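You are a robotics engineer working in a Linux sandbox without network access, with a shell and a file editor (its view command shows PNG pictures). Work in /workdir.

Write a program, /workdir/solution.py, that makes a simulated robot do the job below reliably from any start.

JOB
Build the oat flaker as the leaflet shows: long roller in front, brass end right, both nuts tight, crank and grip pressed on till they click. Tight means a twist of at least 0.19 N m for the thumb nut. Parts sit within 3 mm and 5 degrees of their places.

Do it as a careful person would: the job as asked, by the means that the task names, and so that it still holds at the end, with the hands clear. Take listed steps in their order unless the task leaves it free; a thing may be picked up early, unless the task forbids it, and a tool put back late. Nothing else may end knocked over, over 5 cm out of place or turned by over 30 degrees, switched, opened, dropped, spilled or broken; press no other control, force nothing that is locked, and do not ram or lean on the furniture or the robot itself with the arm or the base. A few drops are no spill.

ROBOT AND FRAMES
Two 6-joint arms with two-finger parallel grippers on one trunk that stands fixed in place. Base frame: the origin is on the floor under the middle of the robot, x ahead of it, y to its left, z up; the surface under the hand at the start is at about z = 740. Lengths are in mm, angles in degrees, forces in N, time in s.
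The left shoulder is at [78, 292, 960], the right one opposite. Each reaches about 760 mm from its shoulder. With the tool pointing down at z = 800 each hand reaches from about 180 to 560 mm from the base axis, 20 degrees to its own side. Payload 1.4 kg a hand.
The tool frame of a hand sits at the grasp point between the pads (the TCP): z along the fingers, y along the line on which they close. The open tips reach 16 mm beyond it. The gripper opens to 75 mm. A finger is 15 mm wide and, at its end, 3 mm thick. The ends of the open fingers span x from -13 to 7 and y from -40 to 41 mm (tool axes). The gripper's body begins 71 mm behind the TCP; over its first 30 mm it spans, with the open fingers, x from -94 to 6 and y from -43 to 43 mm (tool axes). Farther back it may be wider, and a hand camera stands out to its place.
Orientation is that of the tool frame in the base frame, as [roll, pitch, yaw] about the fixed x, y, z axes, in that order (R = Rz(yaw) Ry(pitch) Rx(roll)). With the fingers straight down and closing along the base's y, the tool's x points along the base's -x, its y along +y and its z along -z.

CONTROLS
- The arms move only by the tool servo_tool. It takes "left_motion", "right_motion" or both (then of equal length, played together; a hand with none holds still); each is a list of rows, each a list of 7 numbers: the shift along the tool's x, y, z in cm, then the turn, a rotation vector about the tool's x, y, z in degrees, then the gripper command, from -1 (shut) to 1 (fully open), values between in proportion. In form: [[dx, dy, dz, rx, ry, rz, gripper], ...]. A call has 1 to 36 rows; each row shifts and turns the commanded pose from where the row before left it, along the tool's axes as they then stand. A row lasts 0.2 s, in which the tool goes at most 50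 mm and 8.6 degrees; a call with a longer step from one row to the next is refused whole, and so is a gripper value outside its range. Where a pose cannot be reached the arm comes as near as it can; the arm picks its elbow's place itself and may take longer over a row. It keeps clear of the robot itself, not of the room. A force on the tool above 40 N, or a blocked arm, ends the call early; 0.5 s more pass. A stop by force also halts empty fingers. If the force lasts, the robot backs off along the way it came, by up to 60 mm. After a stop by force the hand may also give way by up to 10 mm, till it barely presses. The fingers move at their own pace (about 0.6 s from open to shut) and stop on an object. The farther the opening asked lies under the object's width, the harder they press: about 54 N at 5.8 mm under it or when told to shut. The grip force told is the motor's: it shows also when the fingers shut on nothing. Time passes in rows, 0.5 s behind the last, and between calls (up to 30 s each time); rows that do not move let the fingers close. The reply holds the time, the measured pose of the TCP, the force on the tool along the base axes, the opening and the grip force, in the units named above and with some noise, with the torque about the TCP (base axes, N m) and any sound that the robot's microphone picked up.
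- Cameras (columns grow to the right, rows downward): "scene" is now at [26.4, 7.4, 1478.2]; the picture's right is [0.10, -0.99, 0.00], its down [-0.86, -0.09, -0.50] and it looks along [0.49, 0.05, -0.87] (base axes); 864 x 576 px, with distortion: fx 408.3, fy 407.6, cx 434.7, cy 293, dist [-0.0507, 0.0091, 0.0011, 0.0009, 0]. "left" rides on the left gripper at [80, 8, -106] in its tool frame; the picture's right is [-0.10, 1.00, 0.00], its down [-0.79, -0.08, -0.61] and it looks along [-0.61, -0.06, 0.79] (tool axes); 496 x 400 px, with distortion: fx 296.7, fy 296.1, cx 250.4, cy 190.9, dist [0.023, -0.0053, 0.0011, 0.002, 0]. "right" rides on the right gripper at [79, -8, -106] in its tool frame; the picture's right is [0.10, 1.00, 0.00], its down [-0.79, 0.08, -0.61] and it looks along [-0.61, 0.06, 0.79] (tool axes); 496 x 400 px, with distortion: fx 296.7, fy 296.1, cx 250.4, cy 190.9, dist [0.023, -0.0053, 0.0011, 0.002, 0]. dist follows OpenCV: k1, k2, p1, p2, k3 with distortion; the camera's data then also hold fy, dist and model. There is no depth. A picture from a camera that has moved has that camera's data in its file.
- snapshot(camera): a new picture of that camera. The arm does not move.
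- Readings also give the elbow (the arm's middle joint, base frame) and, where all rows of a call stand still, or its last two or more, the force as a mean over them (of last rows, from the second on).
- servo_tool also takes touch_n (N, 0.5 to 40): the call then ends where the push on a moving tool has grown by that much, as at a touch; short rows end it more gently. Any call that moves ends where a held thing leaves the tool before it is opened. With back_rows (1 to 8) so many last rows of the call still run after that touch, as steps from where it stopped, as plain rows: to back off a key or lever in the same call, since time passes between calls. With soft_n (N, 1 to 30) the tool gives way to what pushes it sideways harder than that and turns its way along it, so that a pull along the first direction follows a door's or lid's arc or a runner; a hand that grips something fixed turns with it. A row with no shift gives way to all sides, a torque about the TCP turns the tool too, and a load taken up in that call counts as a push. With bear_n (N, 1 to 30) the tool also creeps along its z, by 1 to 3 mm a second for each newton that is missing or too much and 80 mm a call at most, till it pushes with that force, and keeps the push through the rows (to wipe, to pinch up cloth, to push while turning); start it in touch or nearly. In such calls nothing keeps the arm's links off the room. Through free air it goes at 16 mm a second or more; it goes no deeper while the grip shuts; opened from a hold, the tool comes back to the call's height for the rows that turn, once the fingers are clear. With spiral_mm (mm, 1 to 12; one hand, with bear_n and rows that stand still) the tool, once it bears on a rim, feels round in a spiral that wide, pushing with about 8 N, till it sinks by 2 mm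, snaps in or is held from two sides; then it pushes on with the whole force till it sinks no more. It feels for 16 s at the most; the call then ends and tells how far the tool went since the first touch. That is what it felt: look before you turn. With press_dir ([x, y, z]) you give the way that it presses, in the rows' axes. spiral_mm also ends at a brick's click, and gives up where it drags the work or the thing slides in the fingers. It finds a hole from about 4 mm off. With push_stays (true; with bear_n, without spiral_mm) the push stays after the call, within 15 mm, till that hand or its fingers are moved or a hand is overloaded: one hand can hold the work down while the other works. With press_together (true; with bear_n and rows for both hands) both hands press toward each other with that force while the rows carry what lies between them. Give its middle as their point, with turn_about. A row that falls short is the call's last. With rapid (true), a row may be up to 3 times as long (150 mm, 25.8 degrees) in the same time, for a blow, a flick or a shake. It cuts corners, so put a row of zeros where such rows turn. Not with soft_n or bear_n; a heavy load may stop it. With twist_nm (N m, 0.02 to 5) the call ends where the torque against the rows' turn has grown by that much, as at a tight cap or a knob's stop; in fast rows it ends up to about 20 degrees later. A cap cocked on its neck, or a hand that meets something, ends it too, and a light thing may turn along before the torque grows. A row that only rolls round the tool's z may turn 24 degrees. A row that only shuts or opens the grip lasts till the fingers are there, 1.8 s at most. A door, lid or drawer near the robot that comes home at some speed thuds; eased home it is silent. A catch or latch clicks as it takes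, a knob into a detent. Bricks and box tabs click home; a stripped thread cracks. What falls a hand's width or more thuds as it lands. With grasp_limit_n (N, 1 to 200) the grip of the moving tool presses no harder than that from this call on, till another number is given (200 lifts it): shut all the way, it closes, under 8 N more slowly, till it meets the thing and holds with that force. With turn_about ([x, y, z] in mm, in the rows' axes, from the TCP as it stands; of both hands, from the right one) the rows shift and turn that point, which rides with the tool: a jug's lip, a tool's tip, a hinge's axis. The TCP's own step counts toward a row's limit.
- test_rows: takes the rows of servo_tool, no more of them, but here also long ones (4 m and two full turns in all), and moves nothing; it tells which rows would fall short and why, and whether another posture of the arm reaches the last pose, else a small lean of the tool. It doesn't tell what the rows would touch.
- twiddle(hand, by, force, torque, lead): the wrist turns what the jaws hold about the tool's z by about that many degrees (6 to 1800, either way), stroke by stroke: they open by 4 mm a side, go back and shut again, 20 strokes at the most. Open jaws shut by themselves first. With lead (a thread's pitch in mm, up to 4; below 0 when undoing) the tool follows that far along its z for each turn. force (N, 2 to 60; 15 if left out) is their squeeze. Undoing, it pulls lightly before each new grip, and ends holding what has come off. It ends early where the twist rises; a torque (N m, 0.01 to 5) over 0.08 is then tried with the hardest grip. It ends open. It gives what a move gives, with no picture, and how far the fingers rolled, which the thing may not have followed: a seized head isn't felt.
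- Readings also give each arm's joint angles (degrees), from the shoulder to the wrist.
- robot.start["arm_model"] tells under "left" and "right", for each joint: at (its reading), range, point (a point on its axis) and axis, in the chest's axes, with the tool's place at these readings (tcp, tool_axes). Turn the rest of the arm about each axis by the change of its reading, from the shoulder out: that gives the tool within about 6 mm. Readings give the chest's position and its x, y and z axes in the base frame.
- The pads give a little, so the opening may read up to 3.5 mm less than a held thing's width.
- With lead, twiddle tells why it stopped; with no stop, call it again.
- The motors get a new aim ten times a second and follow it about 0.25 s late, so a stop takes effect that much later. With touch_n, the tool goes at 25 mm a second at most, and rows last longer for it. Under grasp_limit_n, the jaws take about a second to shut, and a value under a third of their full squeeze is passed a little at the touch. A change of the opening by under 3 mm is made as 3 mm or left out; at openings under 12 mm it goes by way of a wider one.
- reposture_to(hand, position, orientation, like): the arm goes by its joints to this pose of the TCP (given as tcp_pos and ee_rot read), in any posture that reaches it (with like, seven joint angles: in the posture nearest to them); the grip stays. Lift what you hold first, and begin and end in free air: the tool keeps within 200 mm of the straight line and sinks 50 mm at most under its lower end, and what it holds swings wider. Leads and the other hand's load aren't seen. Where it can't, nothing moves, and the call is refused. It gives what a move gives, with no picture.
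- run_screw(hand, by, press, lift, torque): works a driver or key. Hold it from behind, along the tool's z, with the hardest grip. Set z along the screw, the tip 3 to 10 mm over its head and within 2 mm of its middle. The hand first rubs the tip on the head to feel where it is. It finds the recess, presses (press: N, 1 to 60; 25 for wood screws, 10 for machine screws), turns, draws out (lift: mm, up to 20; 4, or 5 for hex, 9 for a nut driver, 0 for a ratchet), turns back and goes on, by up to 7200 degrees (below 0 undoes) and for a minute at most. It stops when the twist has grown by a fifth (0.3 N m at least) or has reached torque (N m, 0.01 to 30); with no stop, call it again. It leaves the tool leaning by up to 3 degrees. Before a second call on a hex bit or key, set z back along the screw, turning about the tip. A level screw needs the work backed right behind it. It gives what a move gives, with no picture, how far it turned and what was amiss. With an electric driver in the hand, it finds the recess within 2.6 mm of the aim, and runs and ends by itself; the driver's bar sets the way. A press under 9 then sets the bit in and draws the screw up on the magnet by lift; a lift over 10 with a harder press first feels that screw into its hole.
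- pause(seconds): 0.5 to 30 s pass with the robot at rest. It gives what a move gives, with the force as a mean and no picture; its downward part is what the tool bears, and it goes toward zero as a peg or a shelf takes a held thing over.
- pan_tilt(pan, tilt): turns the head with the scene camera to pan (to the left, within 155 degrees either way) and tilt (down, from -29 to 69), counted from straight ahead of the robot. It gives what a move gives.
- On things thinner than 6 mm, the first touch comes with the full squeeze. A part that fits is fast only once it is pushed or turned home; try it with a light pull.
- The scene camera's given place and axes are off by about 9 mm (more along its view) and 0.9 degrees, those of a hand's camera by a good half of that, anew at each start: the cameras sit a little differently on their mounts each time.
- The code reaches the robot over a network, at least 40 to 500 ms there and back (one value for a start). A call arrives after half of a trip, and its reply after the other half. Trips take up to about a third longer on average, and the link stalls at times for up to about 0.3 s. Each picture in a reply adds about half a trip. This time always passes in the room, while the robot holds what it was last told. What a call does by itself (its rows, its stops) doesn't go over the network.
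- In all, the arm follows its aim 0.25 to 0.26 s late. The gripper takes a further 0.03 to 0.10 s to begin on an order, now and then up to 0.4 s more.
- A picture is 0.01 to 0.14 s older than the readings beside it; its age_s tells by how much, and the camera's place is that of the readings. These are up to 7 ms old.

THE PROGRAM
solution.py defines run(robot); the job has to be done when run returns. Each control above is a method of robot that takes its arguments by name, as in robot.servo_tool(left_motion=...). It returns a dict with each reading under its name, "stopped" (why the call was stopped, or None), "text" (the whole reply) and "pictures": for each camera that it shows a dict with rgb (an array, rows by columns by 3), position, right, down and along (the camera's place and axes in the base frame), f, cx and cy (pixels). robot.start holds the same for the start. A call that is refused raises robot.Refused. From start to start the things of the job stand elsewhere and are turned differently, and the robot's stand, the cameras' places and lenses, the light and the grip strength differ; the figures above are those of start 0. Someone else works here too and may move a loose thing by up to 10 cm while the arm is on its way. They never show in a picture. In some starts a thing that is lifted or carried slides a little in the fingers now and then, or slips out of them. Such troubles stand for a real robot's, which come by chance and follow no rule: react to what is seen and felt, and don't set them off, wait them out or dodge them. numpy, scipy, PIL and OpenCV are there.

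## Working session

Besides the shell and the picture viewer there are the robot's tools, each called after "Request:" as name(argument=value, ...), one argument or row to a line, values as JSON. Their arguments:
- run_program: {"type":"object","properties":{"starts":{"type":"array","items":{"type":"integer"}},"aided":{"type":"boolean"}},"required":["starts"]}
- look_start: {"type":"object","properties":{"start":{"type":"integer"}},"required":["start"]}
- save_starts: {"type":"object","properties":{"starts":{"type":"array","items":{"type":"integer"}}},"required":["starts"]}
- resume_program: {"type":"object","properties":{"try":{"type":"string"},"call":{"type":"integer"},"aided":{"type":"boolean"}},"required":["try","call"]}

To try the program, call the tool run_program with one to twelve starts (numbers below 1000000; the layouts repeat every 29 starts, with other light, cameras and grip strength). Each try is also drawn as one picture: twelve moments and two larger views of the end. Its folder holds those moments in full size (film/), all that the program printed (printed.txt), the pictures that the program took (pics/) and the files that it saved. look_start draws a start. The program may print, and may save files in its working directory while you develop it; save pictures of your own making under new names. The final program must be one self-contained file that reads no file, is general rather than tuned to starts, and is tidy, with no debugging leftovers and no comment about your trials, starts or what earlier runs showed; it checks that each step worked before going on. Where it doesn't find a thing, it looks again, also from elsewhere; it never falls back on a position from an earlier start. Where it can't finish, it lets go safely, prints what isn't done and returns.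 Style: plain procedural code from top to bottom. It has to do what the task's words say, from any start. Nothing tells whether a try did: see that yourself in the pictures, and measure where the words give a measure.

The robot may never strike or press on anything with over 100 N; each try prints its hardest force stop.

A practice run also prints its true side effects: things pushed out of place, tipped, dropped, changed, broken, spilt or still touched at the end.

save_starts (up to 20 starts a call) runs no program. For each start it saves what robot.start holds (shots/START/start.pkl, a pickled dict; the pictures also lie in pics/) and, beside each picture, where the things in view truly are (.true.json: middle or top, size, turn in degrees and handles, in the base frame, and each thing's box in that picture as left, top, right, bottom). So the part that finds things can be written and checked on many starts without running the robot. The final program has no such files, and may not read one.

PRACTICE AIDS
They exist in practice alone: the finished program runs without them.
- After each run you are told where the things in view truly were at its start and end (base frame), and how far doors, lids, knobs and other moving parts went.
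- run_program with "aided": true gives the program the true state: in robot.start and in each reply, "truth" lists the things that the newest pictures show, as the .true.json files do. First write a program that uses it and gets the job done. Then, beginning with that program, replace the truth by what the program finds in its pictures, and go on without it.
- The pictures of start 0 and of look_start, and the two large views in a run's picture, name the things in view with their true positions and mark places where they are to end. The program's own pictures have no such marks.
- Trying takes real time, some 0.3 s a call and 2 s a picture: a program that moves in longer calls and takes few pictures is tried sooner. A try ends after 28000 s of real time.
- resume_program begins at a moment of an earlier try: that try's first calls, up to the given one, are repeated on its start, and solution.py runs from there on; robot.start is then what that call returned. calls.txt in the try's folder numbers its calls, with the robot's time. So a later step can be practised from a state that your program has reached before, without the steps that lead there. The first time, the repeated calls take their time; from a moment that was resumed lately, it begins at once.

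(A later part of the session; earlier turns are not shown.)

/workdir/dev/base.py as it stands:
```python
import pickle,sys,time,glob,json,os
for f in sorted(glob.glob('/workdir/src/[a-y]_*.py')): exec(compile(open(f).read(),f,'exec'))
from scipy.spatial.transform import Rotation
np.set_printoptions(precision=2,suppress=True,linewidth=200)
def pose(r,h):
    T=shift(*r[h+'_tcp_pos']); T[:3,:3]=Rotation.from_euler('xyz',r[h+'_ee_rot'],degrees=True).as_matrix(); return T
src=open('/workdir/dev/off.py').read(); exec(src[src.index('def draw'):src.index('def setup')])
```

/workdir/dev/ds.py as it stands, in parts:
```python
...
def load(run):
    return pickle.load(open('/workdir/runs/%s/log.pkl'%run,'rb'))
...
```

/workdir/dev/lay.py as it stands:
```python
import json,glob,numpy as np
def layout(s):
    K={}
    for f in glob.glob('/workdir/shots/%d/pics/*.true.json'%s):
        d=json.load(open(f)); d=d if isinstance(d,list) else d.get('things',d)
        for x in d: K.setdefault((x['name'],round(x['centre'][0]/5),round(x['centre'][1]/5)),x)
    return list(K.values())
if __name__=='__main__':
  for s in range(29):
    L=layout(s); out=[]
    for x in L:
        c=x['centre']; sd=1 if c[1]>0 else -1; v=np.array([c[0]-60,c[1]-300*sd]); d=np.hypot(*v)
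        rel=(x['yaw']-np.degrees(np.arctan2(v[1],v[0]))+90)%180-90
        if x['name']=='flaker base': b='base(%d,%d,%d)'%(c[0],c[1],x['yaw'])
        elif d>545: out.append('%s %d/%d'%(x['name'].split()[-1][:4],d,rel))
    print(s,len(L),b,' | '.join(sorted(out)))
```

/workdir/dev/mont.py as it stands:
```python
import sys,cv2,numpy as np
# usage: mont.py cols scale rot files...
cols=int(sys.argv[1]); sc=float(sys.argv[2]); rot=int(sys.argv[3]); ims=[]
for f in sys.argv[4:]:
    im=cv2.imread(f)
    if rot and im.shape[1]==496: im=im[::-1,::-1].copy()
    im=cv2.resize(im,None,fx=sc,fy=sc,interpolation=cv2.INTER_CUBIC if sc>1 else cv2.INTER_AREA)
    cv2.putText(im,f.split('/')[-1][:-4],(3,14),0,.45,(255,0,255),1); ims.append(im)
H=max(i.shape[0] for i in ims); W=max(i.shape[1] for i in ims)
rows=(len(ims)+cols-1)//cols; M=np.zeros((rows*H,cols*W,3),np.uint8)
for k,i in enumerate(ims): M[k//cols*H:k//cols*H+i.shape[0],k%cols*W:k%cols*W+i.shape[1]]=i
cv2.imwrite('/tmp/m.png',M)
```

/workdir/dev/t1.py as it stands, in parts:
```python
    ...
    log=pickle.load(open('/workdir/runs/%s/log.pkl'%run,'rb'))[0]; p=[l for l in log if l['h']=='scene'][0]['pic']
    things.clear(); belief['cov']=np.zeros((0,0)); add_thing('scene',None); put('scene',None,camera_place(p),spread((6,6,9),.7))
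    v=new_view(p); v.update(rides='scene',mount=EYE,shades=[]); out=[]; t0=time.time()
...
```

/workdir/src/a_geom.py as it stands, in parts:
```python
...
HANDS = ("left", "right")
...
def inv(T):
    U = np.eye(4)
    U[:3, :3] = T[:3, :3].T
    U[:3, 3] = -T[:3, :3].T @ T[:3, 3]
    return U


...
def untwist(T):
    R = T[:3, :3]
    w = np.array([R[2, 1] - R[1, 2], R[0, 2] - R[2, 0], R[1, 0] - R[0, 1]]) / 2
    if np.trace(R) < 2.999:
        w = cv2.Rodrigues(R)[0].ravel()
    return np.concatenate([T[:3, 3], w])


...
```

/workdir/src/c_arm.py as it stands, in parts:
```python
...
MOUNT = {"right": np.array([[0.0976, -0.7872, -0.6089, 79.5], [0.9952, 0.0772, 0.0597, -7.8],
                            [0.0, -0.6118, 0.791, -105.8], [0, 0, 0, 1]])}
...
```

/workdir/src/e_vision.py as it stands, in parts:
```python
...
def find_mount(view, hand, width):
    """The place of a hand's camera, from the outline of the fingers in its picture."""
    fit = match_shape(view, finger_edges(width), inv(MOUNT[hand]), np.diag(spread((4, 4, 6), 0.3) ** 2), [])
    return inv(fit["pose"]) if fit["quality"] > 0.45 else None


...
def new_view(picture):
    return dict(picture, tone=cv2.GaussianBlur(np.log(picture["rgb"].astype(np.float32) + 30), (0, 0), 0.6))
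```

View /workdir/start0/pics/000_scene.png

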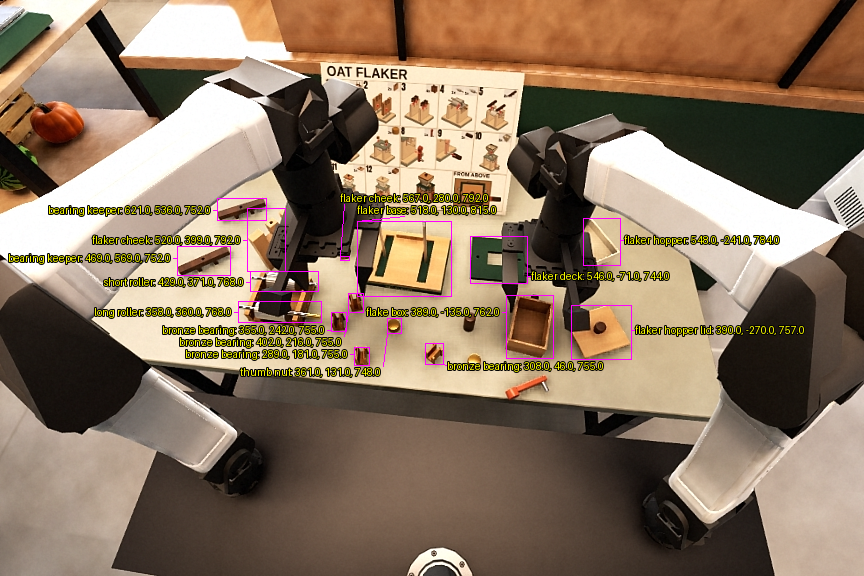

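```bash
cd /workdir && ls runs/004_start10/pics | head -40; export OMP_NUM_THREADS=1 OPENBLAS_NUM_THREADS=1; sed -i 's/spread((6,6,9),.7)/spread((9,9,12),1.0)/' dev/t2.py; time python3 dev/t2.py 008_start0 008_start2 008_start9
```

```text
000_left.json
000_left.png
000_right.json
000_right.png
000_scene.json
000_scene.png
003_left.json
003_left.png
006_left.json
006_left.png
008_left.json
008_left.png
010_left.json
010_left.png
013_left.json
013_left.png
015_left.json
015_left.png
021_right.json
021_right.png
024_right.json
024_right.png
026_right.json
026_right.png
028_right.json
028_right.png
008_start0 16s base 0.69 1.6s | deck 0.93 | box 0.76 1.1s | lid 0.64 | leaf 0.68 1.3s | hopp 0.66 1.7s | long 0.76 3.4s | shor 0.67 2.4s | rack 0.72 | chee 0.75 | chee 0.70 | cran 0.74 | keep 0.92 | keep 0.91 | grip 0.83 | nut 0.85 | nut 0.81 | bear 0.73 | bear 0.73 | bear 0.65 | bear 0.66
  hand 8s base q0.68 c0.67 13/14 chee q0.79 c0.93 26/26 bear q0.70 c0.89 41/41 shor q0.67 c0.77 16/16 long q0.68 c0.78 15/15 keep q0.83 c0.83 18/19 deck q0.90 c0.79 16/16 nut q0.76 c0.85 12/12 cran q0.73 c0.86 8/8 grip q0.78 c0.54 5/6 hopp q0.66 c0.77 16/17 lid q0.68 c0.92 13/15 box q0.80 c0.81 15/15 rack q0.76 c0.66 16/16 strain [1.82 7.37]
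  moved scen 5/0 base 2/0 deck 2/0 box2 3/0 lid3 3/0 leaf 1/0 hopp 2/1 long 3/0 shor 3/1 rack 3/0 chee 3/0 chee 2/0 cran 3/1 keep 3/0 keep 2/0 grip 2/3 nut1 2/1 nut1 3/0 bear 3/2 bear 2/1 bear 3/1 bear 3/1
  vs truth base 9.3 chee 6.6 keep 5.3 bear 6.6 bear 7.3 chee 5.7 keep 4.8 bear 8.2 bear 7.3 roll 5.8 roll 6.1 deck 10.7 hopp 10.7 lid 11.4 box 10.2 nut 7.3
008_start2 14s base 0.79 1.1s | deck 0.84 | box 0.83 | lid 0.67 | leaf 0.54 1.2s | hopp 0.63 1.6s | long 0.73 3.2s | shor 0.74 1.8s | rack 0.69 | chee 0.82 | chee 0.80 | cran 0.82 | keep 0.85 | keep 0.80 | grip 0.82 | nut 0.83 | nut 0.79 | bear 0.67 | bear 0.67 | bear 0.63 | bear 0.62
  hand 10s base q0.67 c0.68 10/17 chee q0.19 c0.38 0/28 bear q0.16 c0.16 8/32 shor q0.43 c0.70 6/14 long q0.17 c0.59 3/12 keep q0.15 c0.22 0/27 deck q0.88 c0.84 20/20 nut q0.72 c0.79 9/9 cran q0.72 c0.85 16/17 grip q0.73 c0.81 3/3 hopp q0.68 c0.91 6/8 lid q0.54 c0.82 6/10 box q0.79 c0.86 16/17 rack q0.27 c0.25 2/16 strain [ 2.59 10.88]
  moved scen 4/0 base 2/1 deck 2/0 box2 2/0 lid3 5/0 leaf 1/0 hopp 3/0 long 2/0 shor 2/0 rack 2/0 chee 1/0 chee 1/0 cran 3/1 keep 3/0 keep 2/0 grip 2/0 nut1 2/0 nut1 2/0 bear 3/1 bear 3/0 bear 2/2 bear 2/0
  vs truth base 23.3 chee 25.8 keep 29.0 bear 24.0 chee 27.1 keep 30.8 bear 24.5 bear 26.1 roll 25.4 roll 27.1 deck 19.5 lid 13.3 box 18.0 nut 22.4 nut 21.7 arm 16.2 bear 28.4 hopp 19.5
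008_start9 17s base 0.80 1.4s | deck 0.93 | box 0.85 1.0s | lid 0.68 | leaf 0.66 1.5s | hopp 0.64 1.9s | long 0.79 3.9s | shor 0.75 2.2s | rack 0.68 | chee 0.79 | chee 0.72 | cran 0.74 | keep 0.80 | keep 0.77 | grip 0.83 | nut 0.87 | nut 0.79 | bear 0.66 | bear 0.65 | bear 0.63 | bear 0.57
  hand 9s base q0.71 c0.80 19/19 chee q0.76 c0.92 33/33 bear q0.66 c0.89 43/44 shor q0.60 c0.78 13/13 long q0.66 c0.82 16/16 keep q0.76 c0.66 10/10 deck q0.88 c0.90 15/15 nut q0.73 c0.78 16/16 cran q0.71 c0.90 8/8 grip q0.80 c0.57 9/9 hopp q0.59 c0.90 12/12 lid q0.58 c0.87 10/11 box q0.76 c0.82 14/14 rack q0.72 c0.66 17/18 strain [2.03 6.53]
  moved scen 3/0 base 1/0 deck 1/0 box2 1/0 lid3 2/0 leaf 1/0 hopp 2/0 long 2/0 shor 1/0 rack 1/0 chee 1/0 chee 1/0 cran 2/1 keep 2/0 keep 2/0 grip 1/2 nut1 1/2 nut1 1/0 bear 1/1 bear 1/0 bear 1/1 bear 1/1
  vs truth base 3.4 chee 3.2 keep 2.7 bear 3.8 bear 3.4 chee 2.9 keep 3.4 bear 4.2 bear 4.0 roll 4.3 roll 3.9 deck 3.3 hopp 3.5 lid 3.3 box 4.1 nut 3.9
real	1m21.387s
user	1m20.036s
sys	0m1.085s
```

```bash
cd /workdir && python3 dev/mont.py 2 1.5 1 runs/004_start10/pics/003_left.png runs/004_start10/pics/008_left.png runs/004_start10/pics/013_left.png runs/004_start10/pics/026_right.png
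```

```text
(no output)
```

View /tmp/m.png

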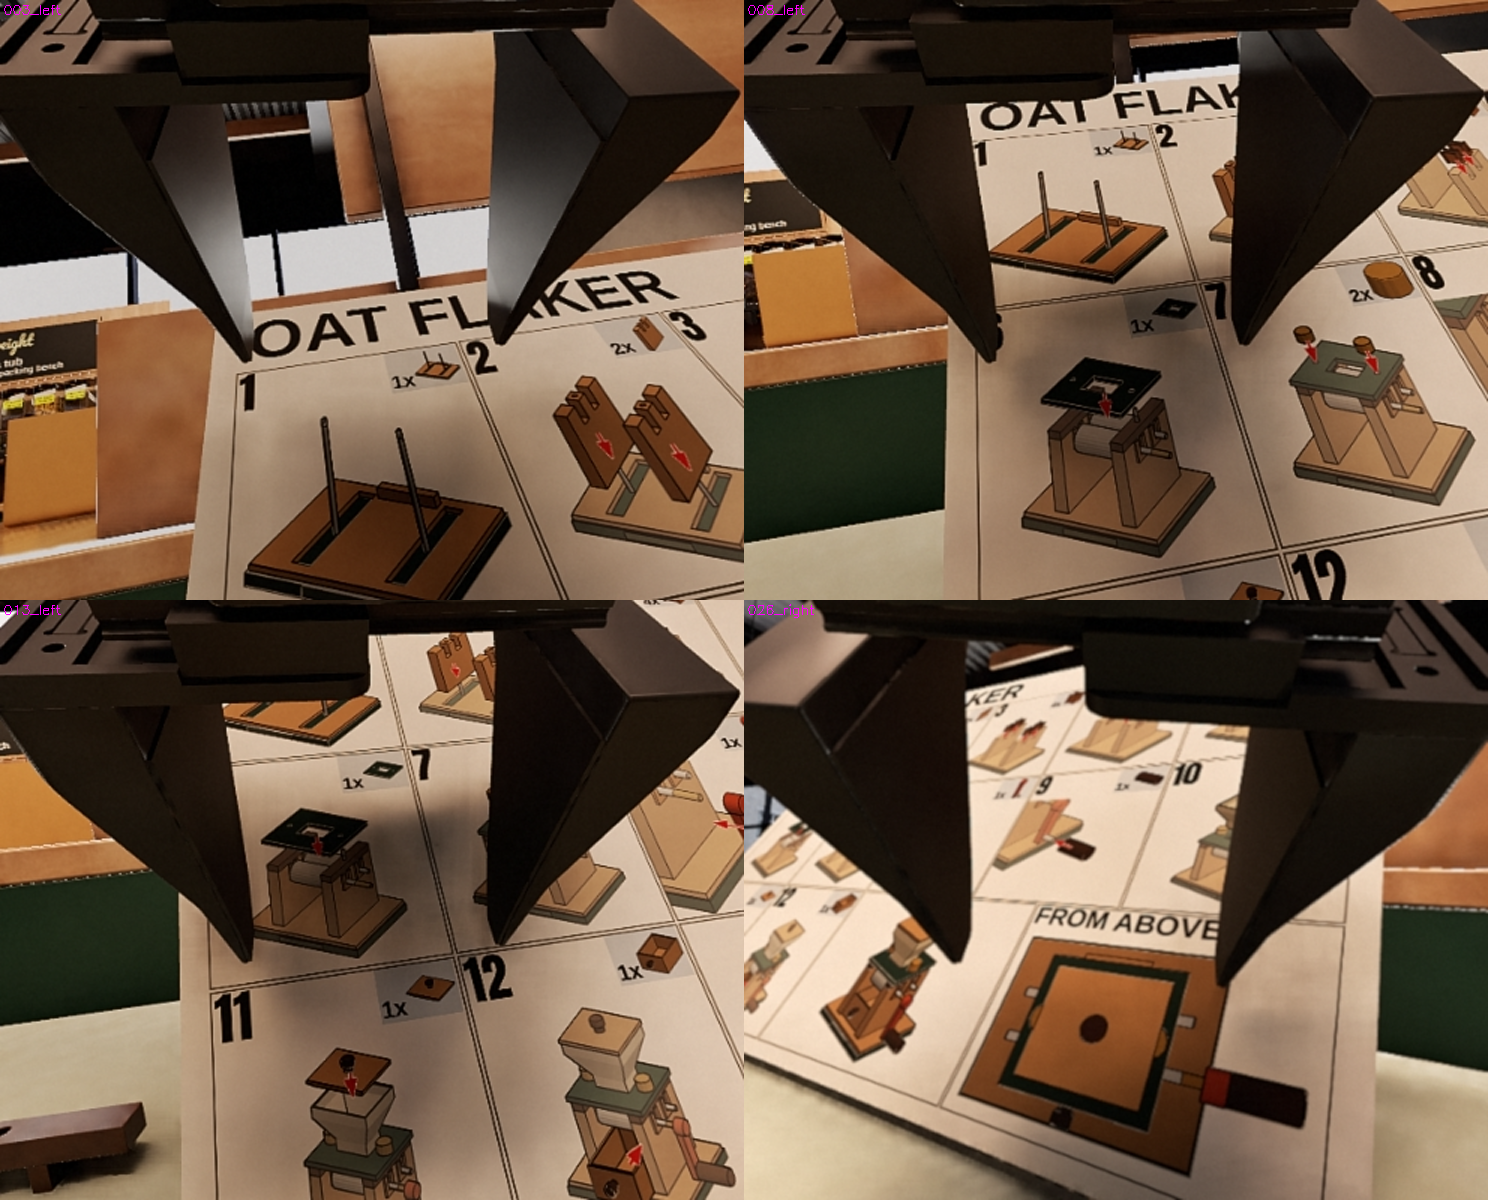

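```bash
cd /workdir && python3 - <<'EOF'
import json,glob
f=sorted(glob.glob('shots/0/pics/*.true.json'))[0]; d=json.load(open(f)); print(f); print(json.dumps(d)[:900])
EOF
cat > /tmp/mt.py <<'EOF'
exec(open('/workdir/dev/base.py').read())
for run in ['006_start1','006_start11','006_start24','008_start0','008_start2']:
    L=pickle.load(open('/workdir/runs/%s/log.pkl'%run,'rb')); log=L[0] if isinstance(L,tuple) else L
    for h in HANDS:
        ls=[l for l in log if l['h']==h][:14]
        D=[(l['r'][h+'_grip_width'],find_mount(new_view(l['pic']),h,l['r'][h+'_grip_width'])) for l in ls]
        A=np.array([[w,*untwist(m@inv(MOUNT[h]))] for w,m in D if m is not None]); A[:,4:]*=57.3
        o=A[A[:,0]>74]; print(run,h,len(A),len(ls),'med',np.median(o[:,1:],0),'sd',o[:,1:].std(0), 'other',[(round(a[0]),(a[1:4]-np.median(o[:,1:4],0)).round(1).tolist()) for a in A[A[:,0]<74]])
EOF
export OMP_NUM_THREADS=1 OPENBLAS_NUM_THREADS=1; python3 /tmp/mt.py; sed -n '/^def draw/,/^def setup/p' dev/off.py; python3 dev/lay.py | cut -c1-150
```

```text
shots/0/pics/000_left.true.json
{"time_s": 0.0, "things": [{"name": "flaker base", "centre": [518.0, 130.0, 815.0], "size": [180.0, 140.0, 150.0], "yaw": -93.0, "tilt": 0, "foot_top_z": [740.0, 890.0], "box": [174, 157, 292, 265]}, {"name": "flaker cheek", "centre": [567.0, 280.0, 792.0], "size": [18.0, 110.0, 105.0], "yaw": -74.0, "tilt": 0, "foot_top_z": [740.0, 845.0], "box": [310, 183, 341, 276]}, {"name": "bearing keeper", "centre": [621.0, 536.0, 752.0], "size": [18.0, 110.0, 25.0], "yaw": 29.0, "tilt": 0, "foot_top_z": [740.0, 765.0], "box": [433, 211, 507, 245]}, {"name": "bronze bearing", "centre": [355.0, 242.0, 755.0], "size": [25.0, 22.0, 30.0], "yaw": 10.0, "tilt": 0, "foot_top_z": [740.0, 770.0], "box": [296, 81, 319, 112]},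 {"name": "bronze bearing", "centre": [289.0, 181.0, 755.0], "size": [25.0, 22.0, 30.0], "yaw": 7.0, "tilt": 0, "foot_top_z": [740.0, 770.0], "box": [245, 29, 268, 62]}, {"name": "flak
006_start1 left 14 14 med [-1.65  2.84 -2.31 -0.49 -0.36  0.03] sd [0.05 0.03 0.09 0.07 0.02 0.07] other [(38, [-0.5, -0.1, 0.6]), (0, [1.3, -0.1, -0.8])]
006_start1 right 14 14 med [-0.45 -0.1   0.75 -0.17 -0.06 -0.04] sd [0.04 0.03 0.09 0.07 0.04 0.07] other [(38, [-0.6, 0.1, 0.7]), (0, [1.5, -0.1, -1.0])]
006_start11 left 14 14 med [ 4.84 -5.21 -4.25 -0.27 -0.19  0.34] sd [0.04 0.03 0.11 0.05 0.03 0.05] other [(38, [-0.9, -0.1, 1.1]), (0, [1.2, -0.0, -1.1])]
006_start11 right 14 14 med [ 4.26  1.85 -7.1  -0.22 -0.24 -0.1 ] sd [0.03 0.03 0.08 0.04 0.04 0.05] other [(38, [-0.7, 0.1, 0.9]), (0, [1.4, -0.1, -0.9])]
006_start24 left 14 14 med [-5.67 -4.84  7.13  0.23 -0.04 -0.31] sd [0.03 0.01 0.07 0.03 0.02 0.03] other [(38, [-0.6, -0.0, 0.8]), (0, [5.9, 0.1, -8.1])]
006_start24 right 14 14 med [ 2.84  0.27 -6.11 -0.16 -0.04 -0.14] sd [0.03 0.02 0.07 0.04 0.05 0.03] other [(38, [-0.6, 0.0, 0.5]), (0, [0.7, -0.1, -0.0])]
008_start0 left 14 14 med [ 0.67  1.48  1.7  -0.49  0.35  0.01] sd [0.03 0.02 0.03 0.04 0.05 0.03] other []
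008_start0 right 14 14 med [ 2.07 -3.32  3.26  0.32 -0.15  0.21] sd [0.06 0.02 0.05 0.04 0.06 0.04] other []
008_start2 left 14 14 med [-0.39  0.49 -4.46  0.18 -0.1  -0.18] sd [0.09 0.03 0.16 0.07 0.06 0.06] other []
008_start2 right 14 14 med [-0.    1.17  1.28  0.14 -0.42  0.04] sd [0.06 0.03 0.05 0.06 0.06 0.05] other []
def draw(view,items,scale=3,covers=(),pad=25):
    im=cv2.resize(np.clip(255*(view['rgb'][:,:,::-1]/255.)**.75,0,255).astype(np.uint8),None,fx=scale,fy=scale,interpolation=cv2.INTER_CUBIC); al=[np.zeros((0,2))]
    for k,(part,T) in enumerate(items):
        idx,uv,nrm,L=seen_edges(view,part,T,[x for j,x in enumerate(items) if j!=k]+list(covers)); al.append(uv)
        for p in uv: cv2.circle(im,tuple(np.round(((p+.5)*scale-.5)*8).astype(int)),8 if scale>1.5 else 5,(255,255,0),-1,cv2.LINE_AA,3)
    al=np.vstack(al)
    if pad is not None and len(al):
        c=(al.min(0)+al.max(0))/2; h=(al.max(0)-al.min(0)).max()/2+pad
        B=1000; im=cv2.copyMakeBorder(im,B,B,B,B,cv2.BORDER_CONSTANT)
        a=((c-h)*scale).astype(int)+B; b=((c+h)*scale).astype(int)+B; im=im[a[1]:b[1],a[0]:b[0]]
    return np.ascontiguousarray(im[::-1,::-1]) if view['rgb'].shape[1]==496 else im
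def sheet(ims,cols,size=380,f='/tmp/m.png'):
    ims=[cv2.resize(i,(size,size*i.shape[0]//i.shape[1]),interpolation=cv2.INTER_AREA) for i in ims]
    H=max(i.shape[0] for i in ims); M=np.zeros(((len(ims)+cols-1)//cols*H,cols*size,3),np.uint8)
    for k,i in enumerate(ims): M[k//cols*H:k//cols*H+i.shape[0],k%cols*size:(k%cols+1)*size]=i
    cv2.imwrite(f,M)
def setup(run):
0 16 base(518,130,-93) keep 608/6
1 16 base(527,81,-92) deck 549/80 | keep 663/-53
2 16 base(560,26,-101) keep 557/-87
3 16 base(568,21,1) chee 569/-77 | chee 572/-67 | hopp 581/56 | keep 560/-74
4 16 base(525,0,-90) bear 626/0 | deck 546/74 | hopp 590/87 | keep 620/37 | keep 630/36
5 16 base(445,99,102) deck 547/60 | keep 615/19
6 16 base(527,138,-89) bear 624/81 | chee 559/87 | deck 626/62 | hopp 648/-57
7 16 base(545,57,119) deck 558/86 | hopp 730/42 | keep 571/-28 | keep 594/0
8 16 base(542,84,94) keep 619/-12
9 16 base(525,50,-90) bear 604/79 | deck 562/66 | hopp 621/-19 | keep 582/-11 | keep 671/59
10 16 base(525,200,-90) bear 568/41 | deck 606/61 | hopp 570/-7 | keep 625/-34 | keep 732/-16
11 16 base(465,74,-101) hopp 557/88 | keep 555/-37
12 16 base(539,134,-85) chee 547/87 | chee 549/-87 | deck 557/69 | keep 640/-1
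13 16 base(563,-9,-80) chee 566/-88 | chee 607/-69 | deck 584/3 | hopp 638/36 | keep 712/-81
14 16 base(522,93,-77) hopp 641/-4
15 16 base(559,139,-87) bear 626/88 | chee 608/82 | deck 643/63 | hopp 576/-6 | keep 578/88 | keep 646/71
16 16 base(564,18,-94) deck 551/-7 | keep 606/15
17 16 base(613,113,12) chee 633/-82 | deck 597/69 | keep 701/88 | keep 708/-40
18 16 base(561,149,-84) chee 589/-85 | deck 646/60 | hopp 680/-45 | keep 723/-11
19 16 base(515,113,-92) bear 612/-82 | deck 606/65 | hopp 585/24 | keep 655/-45 | keep 665/-63
20 16 base(528,51,-92) hopp 554/-10 | keep 545/-9 | keep 588/48
21 16 base(514,108,-102) hopp 569/40
22 16 base(569,122,-88) chee 565/73 | deck 576/-10 | hopp 714/-23
23 16 base(569,48,-93) hopp 721/-75 | keep 600/62
24 16 base(475,100,-90) keep 617/75
25 16 base(565,113,-74) chee 567/-82 | deck 571/78 | hopp 547/52 | keep 591/-61
26 16 base(544,30,-85) bear 546/-76 | hopp 553/-33 | keep 556/-18
27 16 base(459,164,-98) bear 564/-57 | hopp 547/79 | keep 572/68
28 16 base(525,150,-90) bear 586/45 | chee 559/76 | hopp 653/-45 | keep 736/54
```

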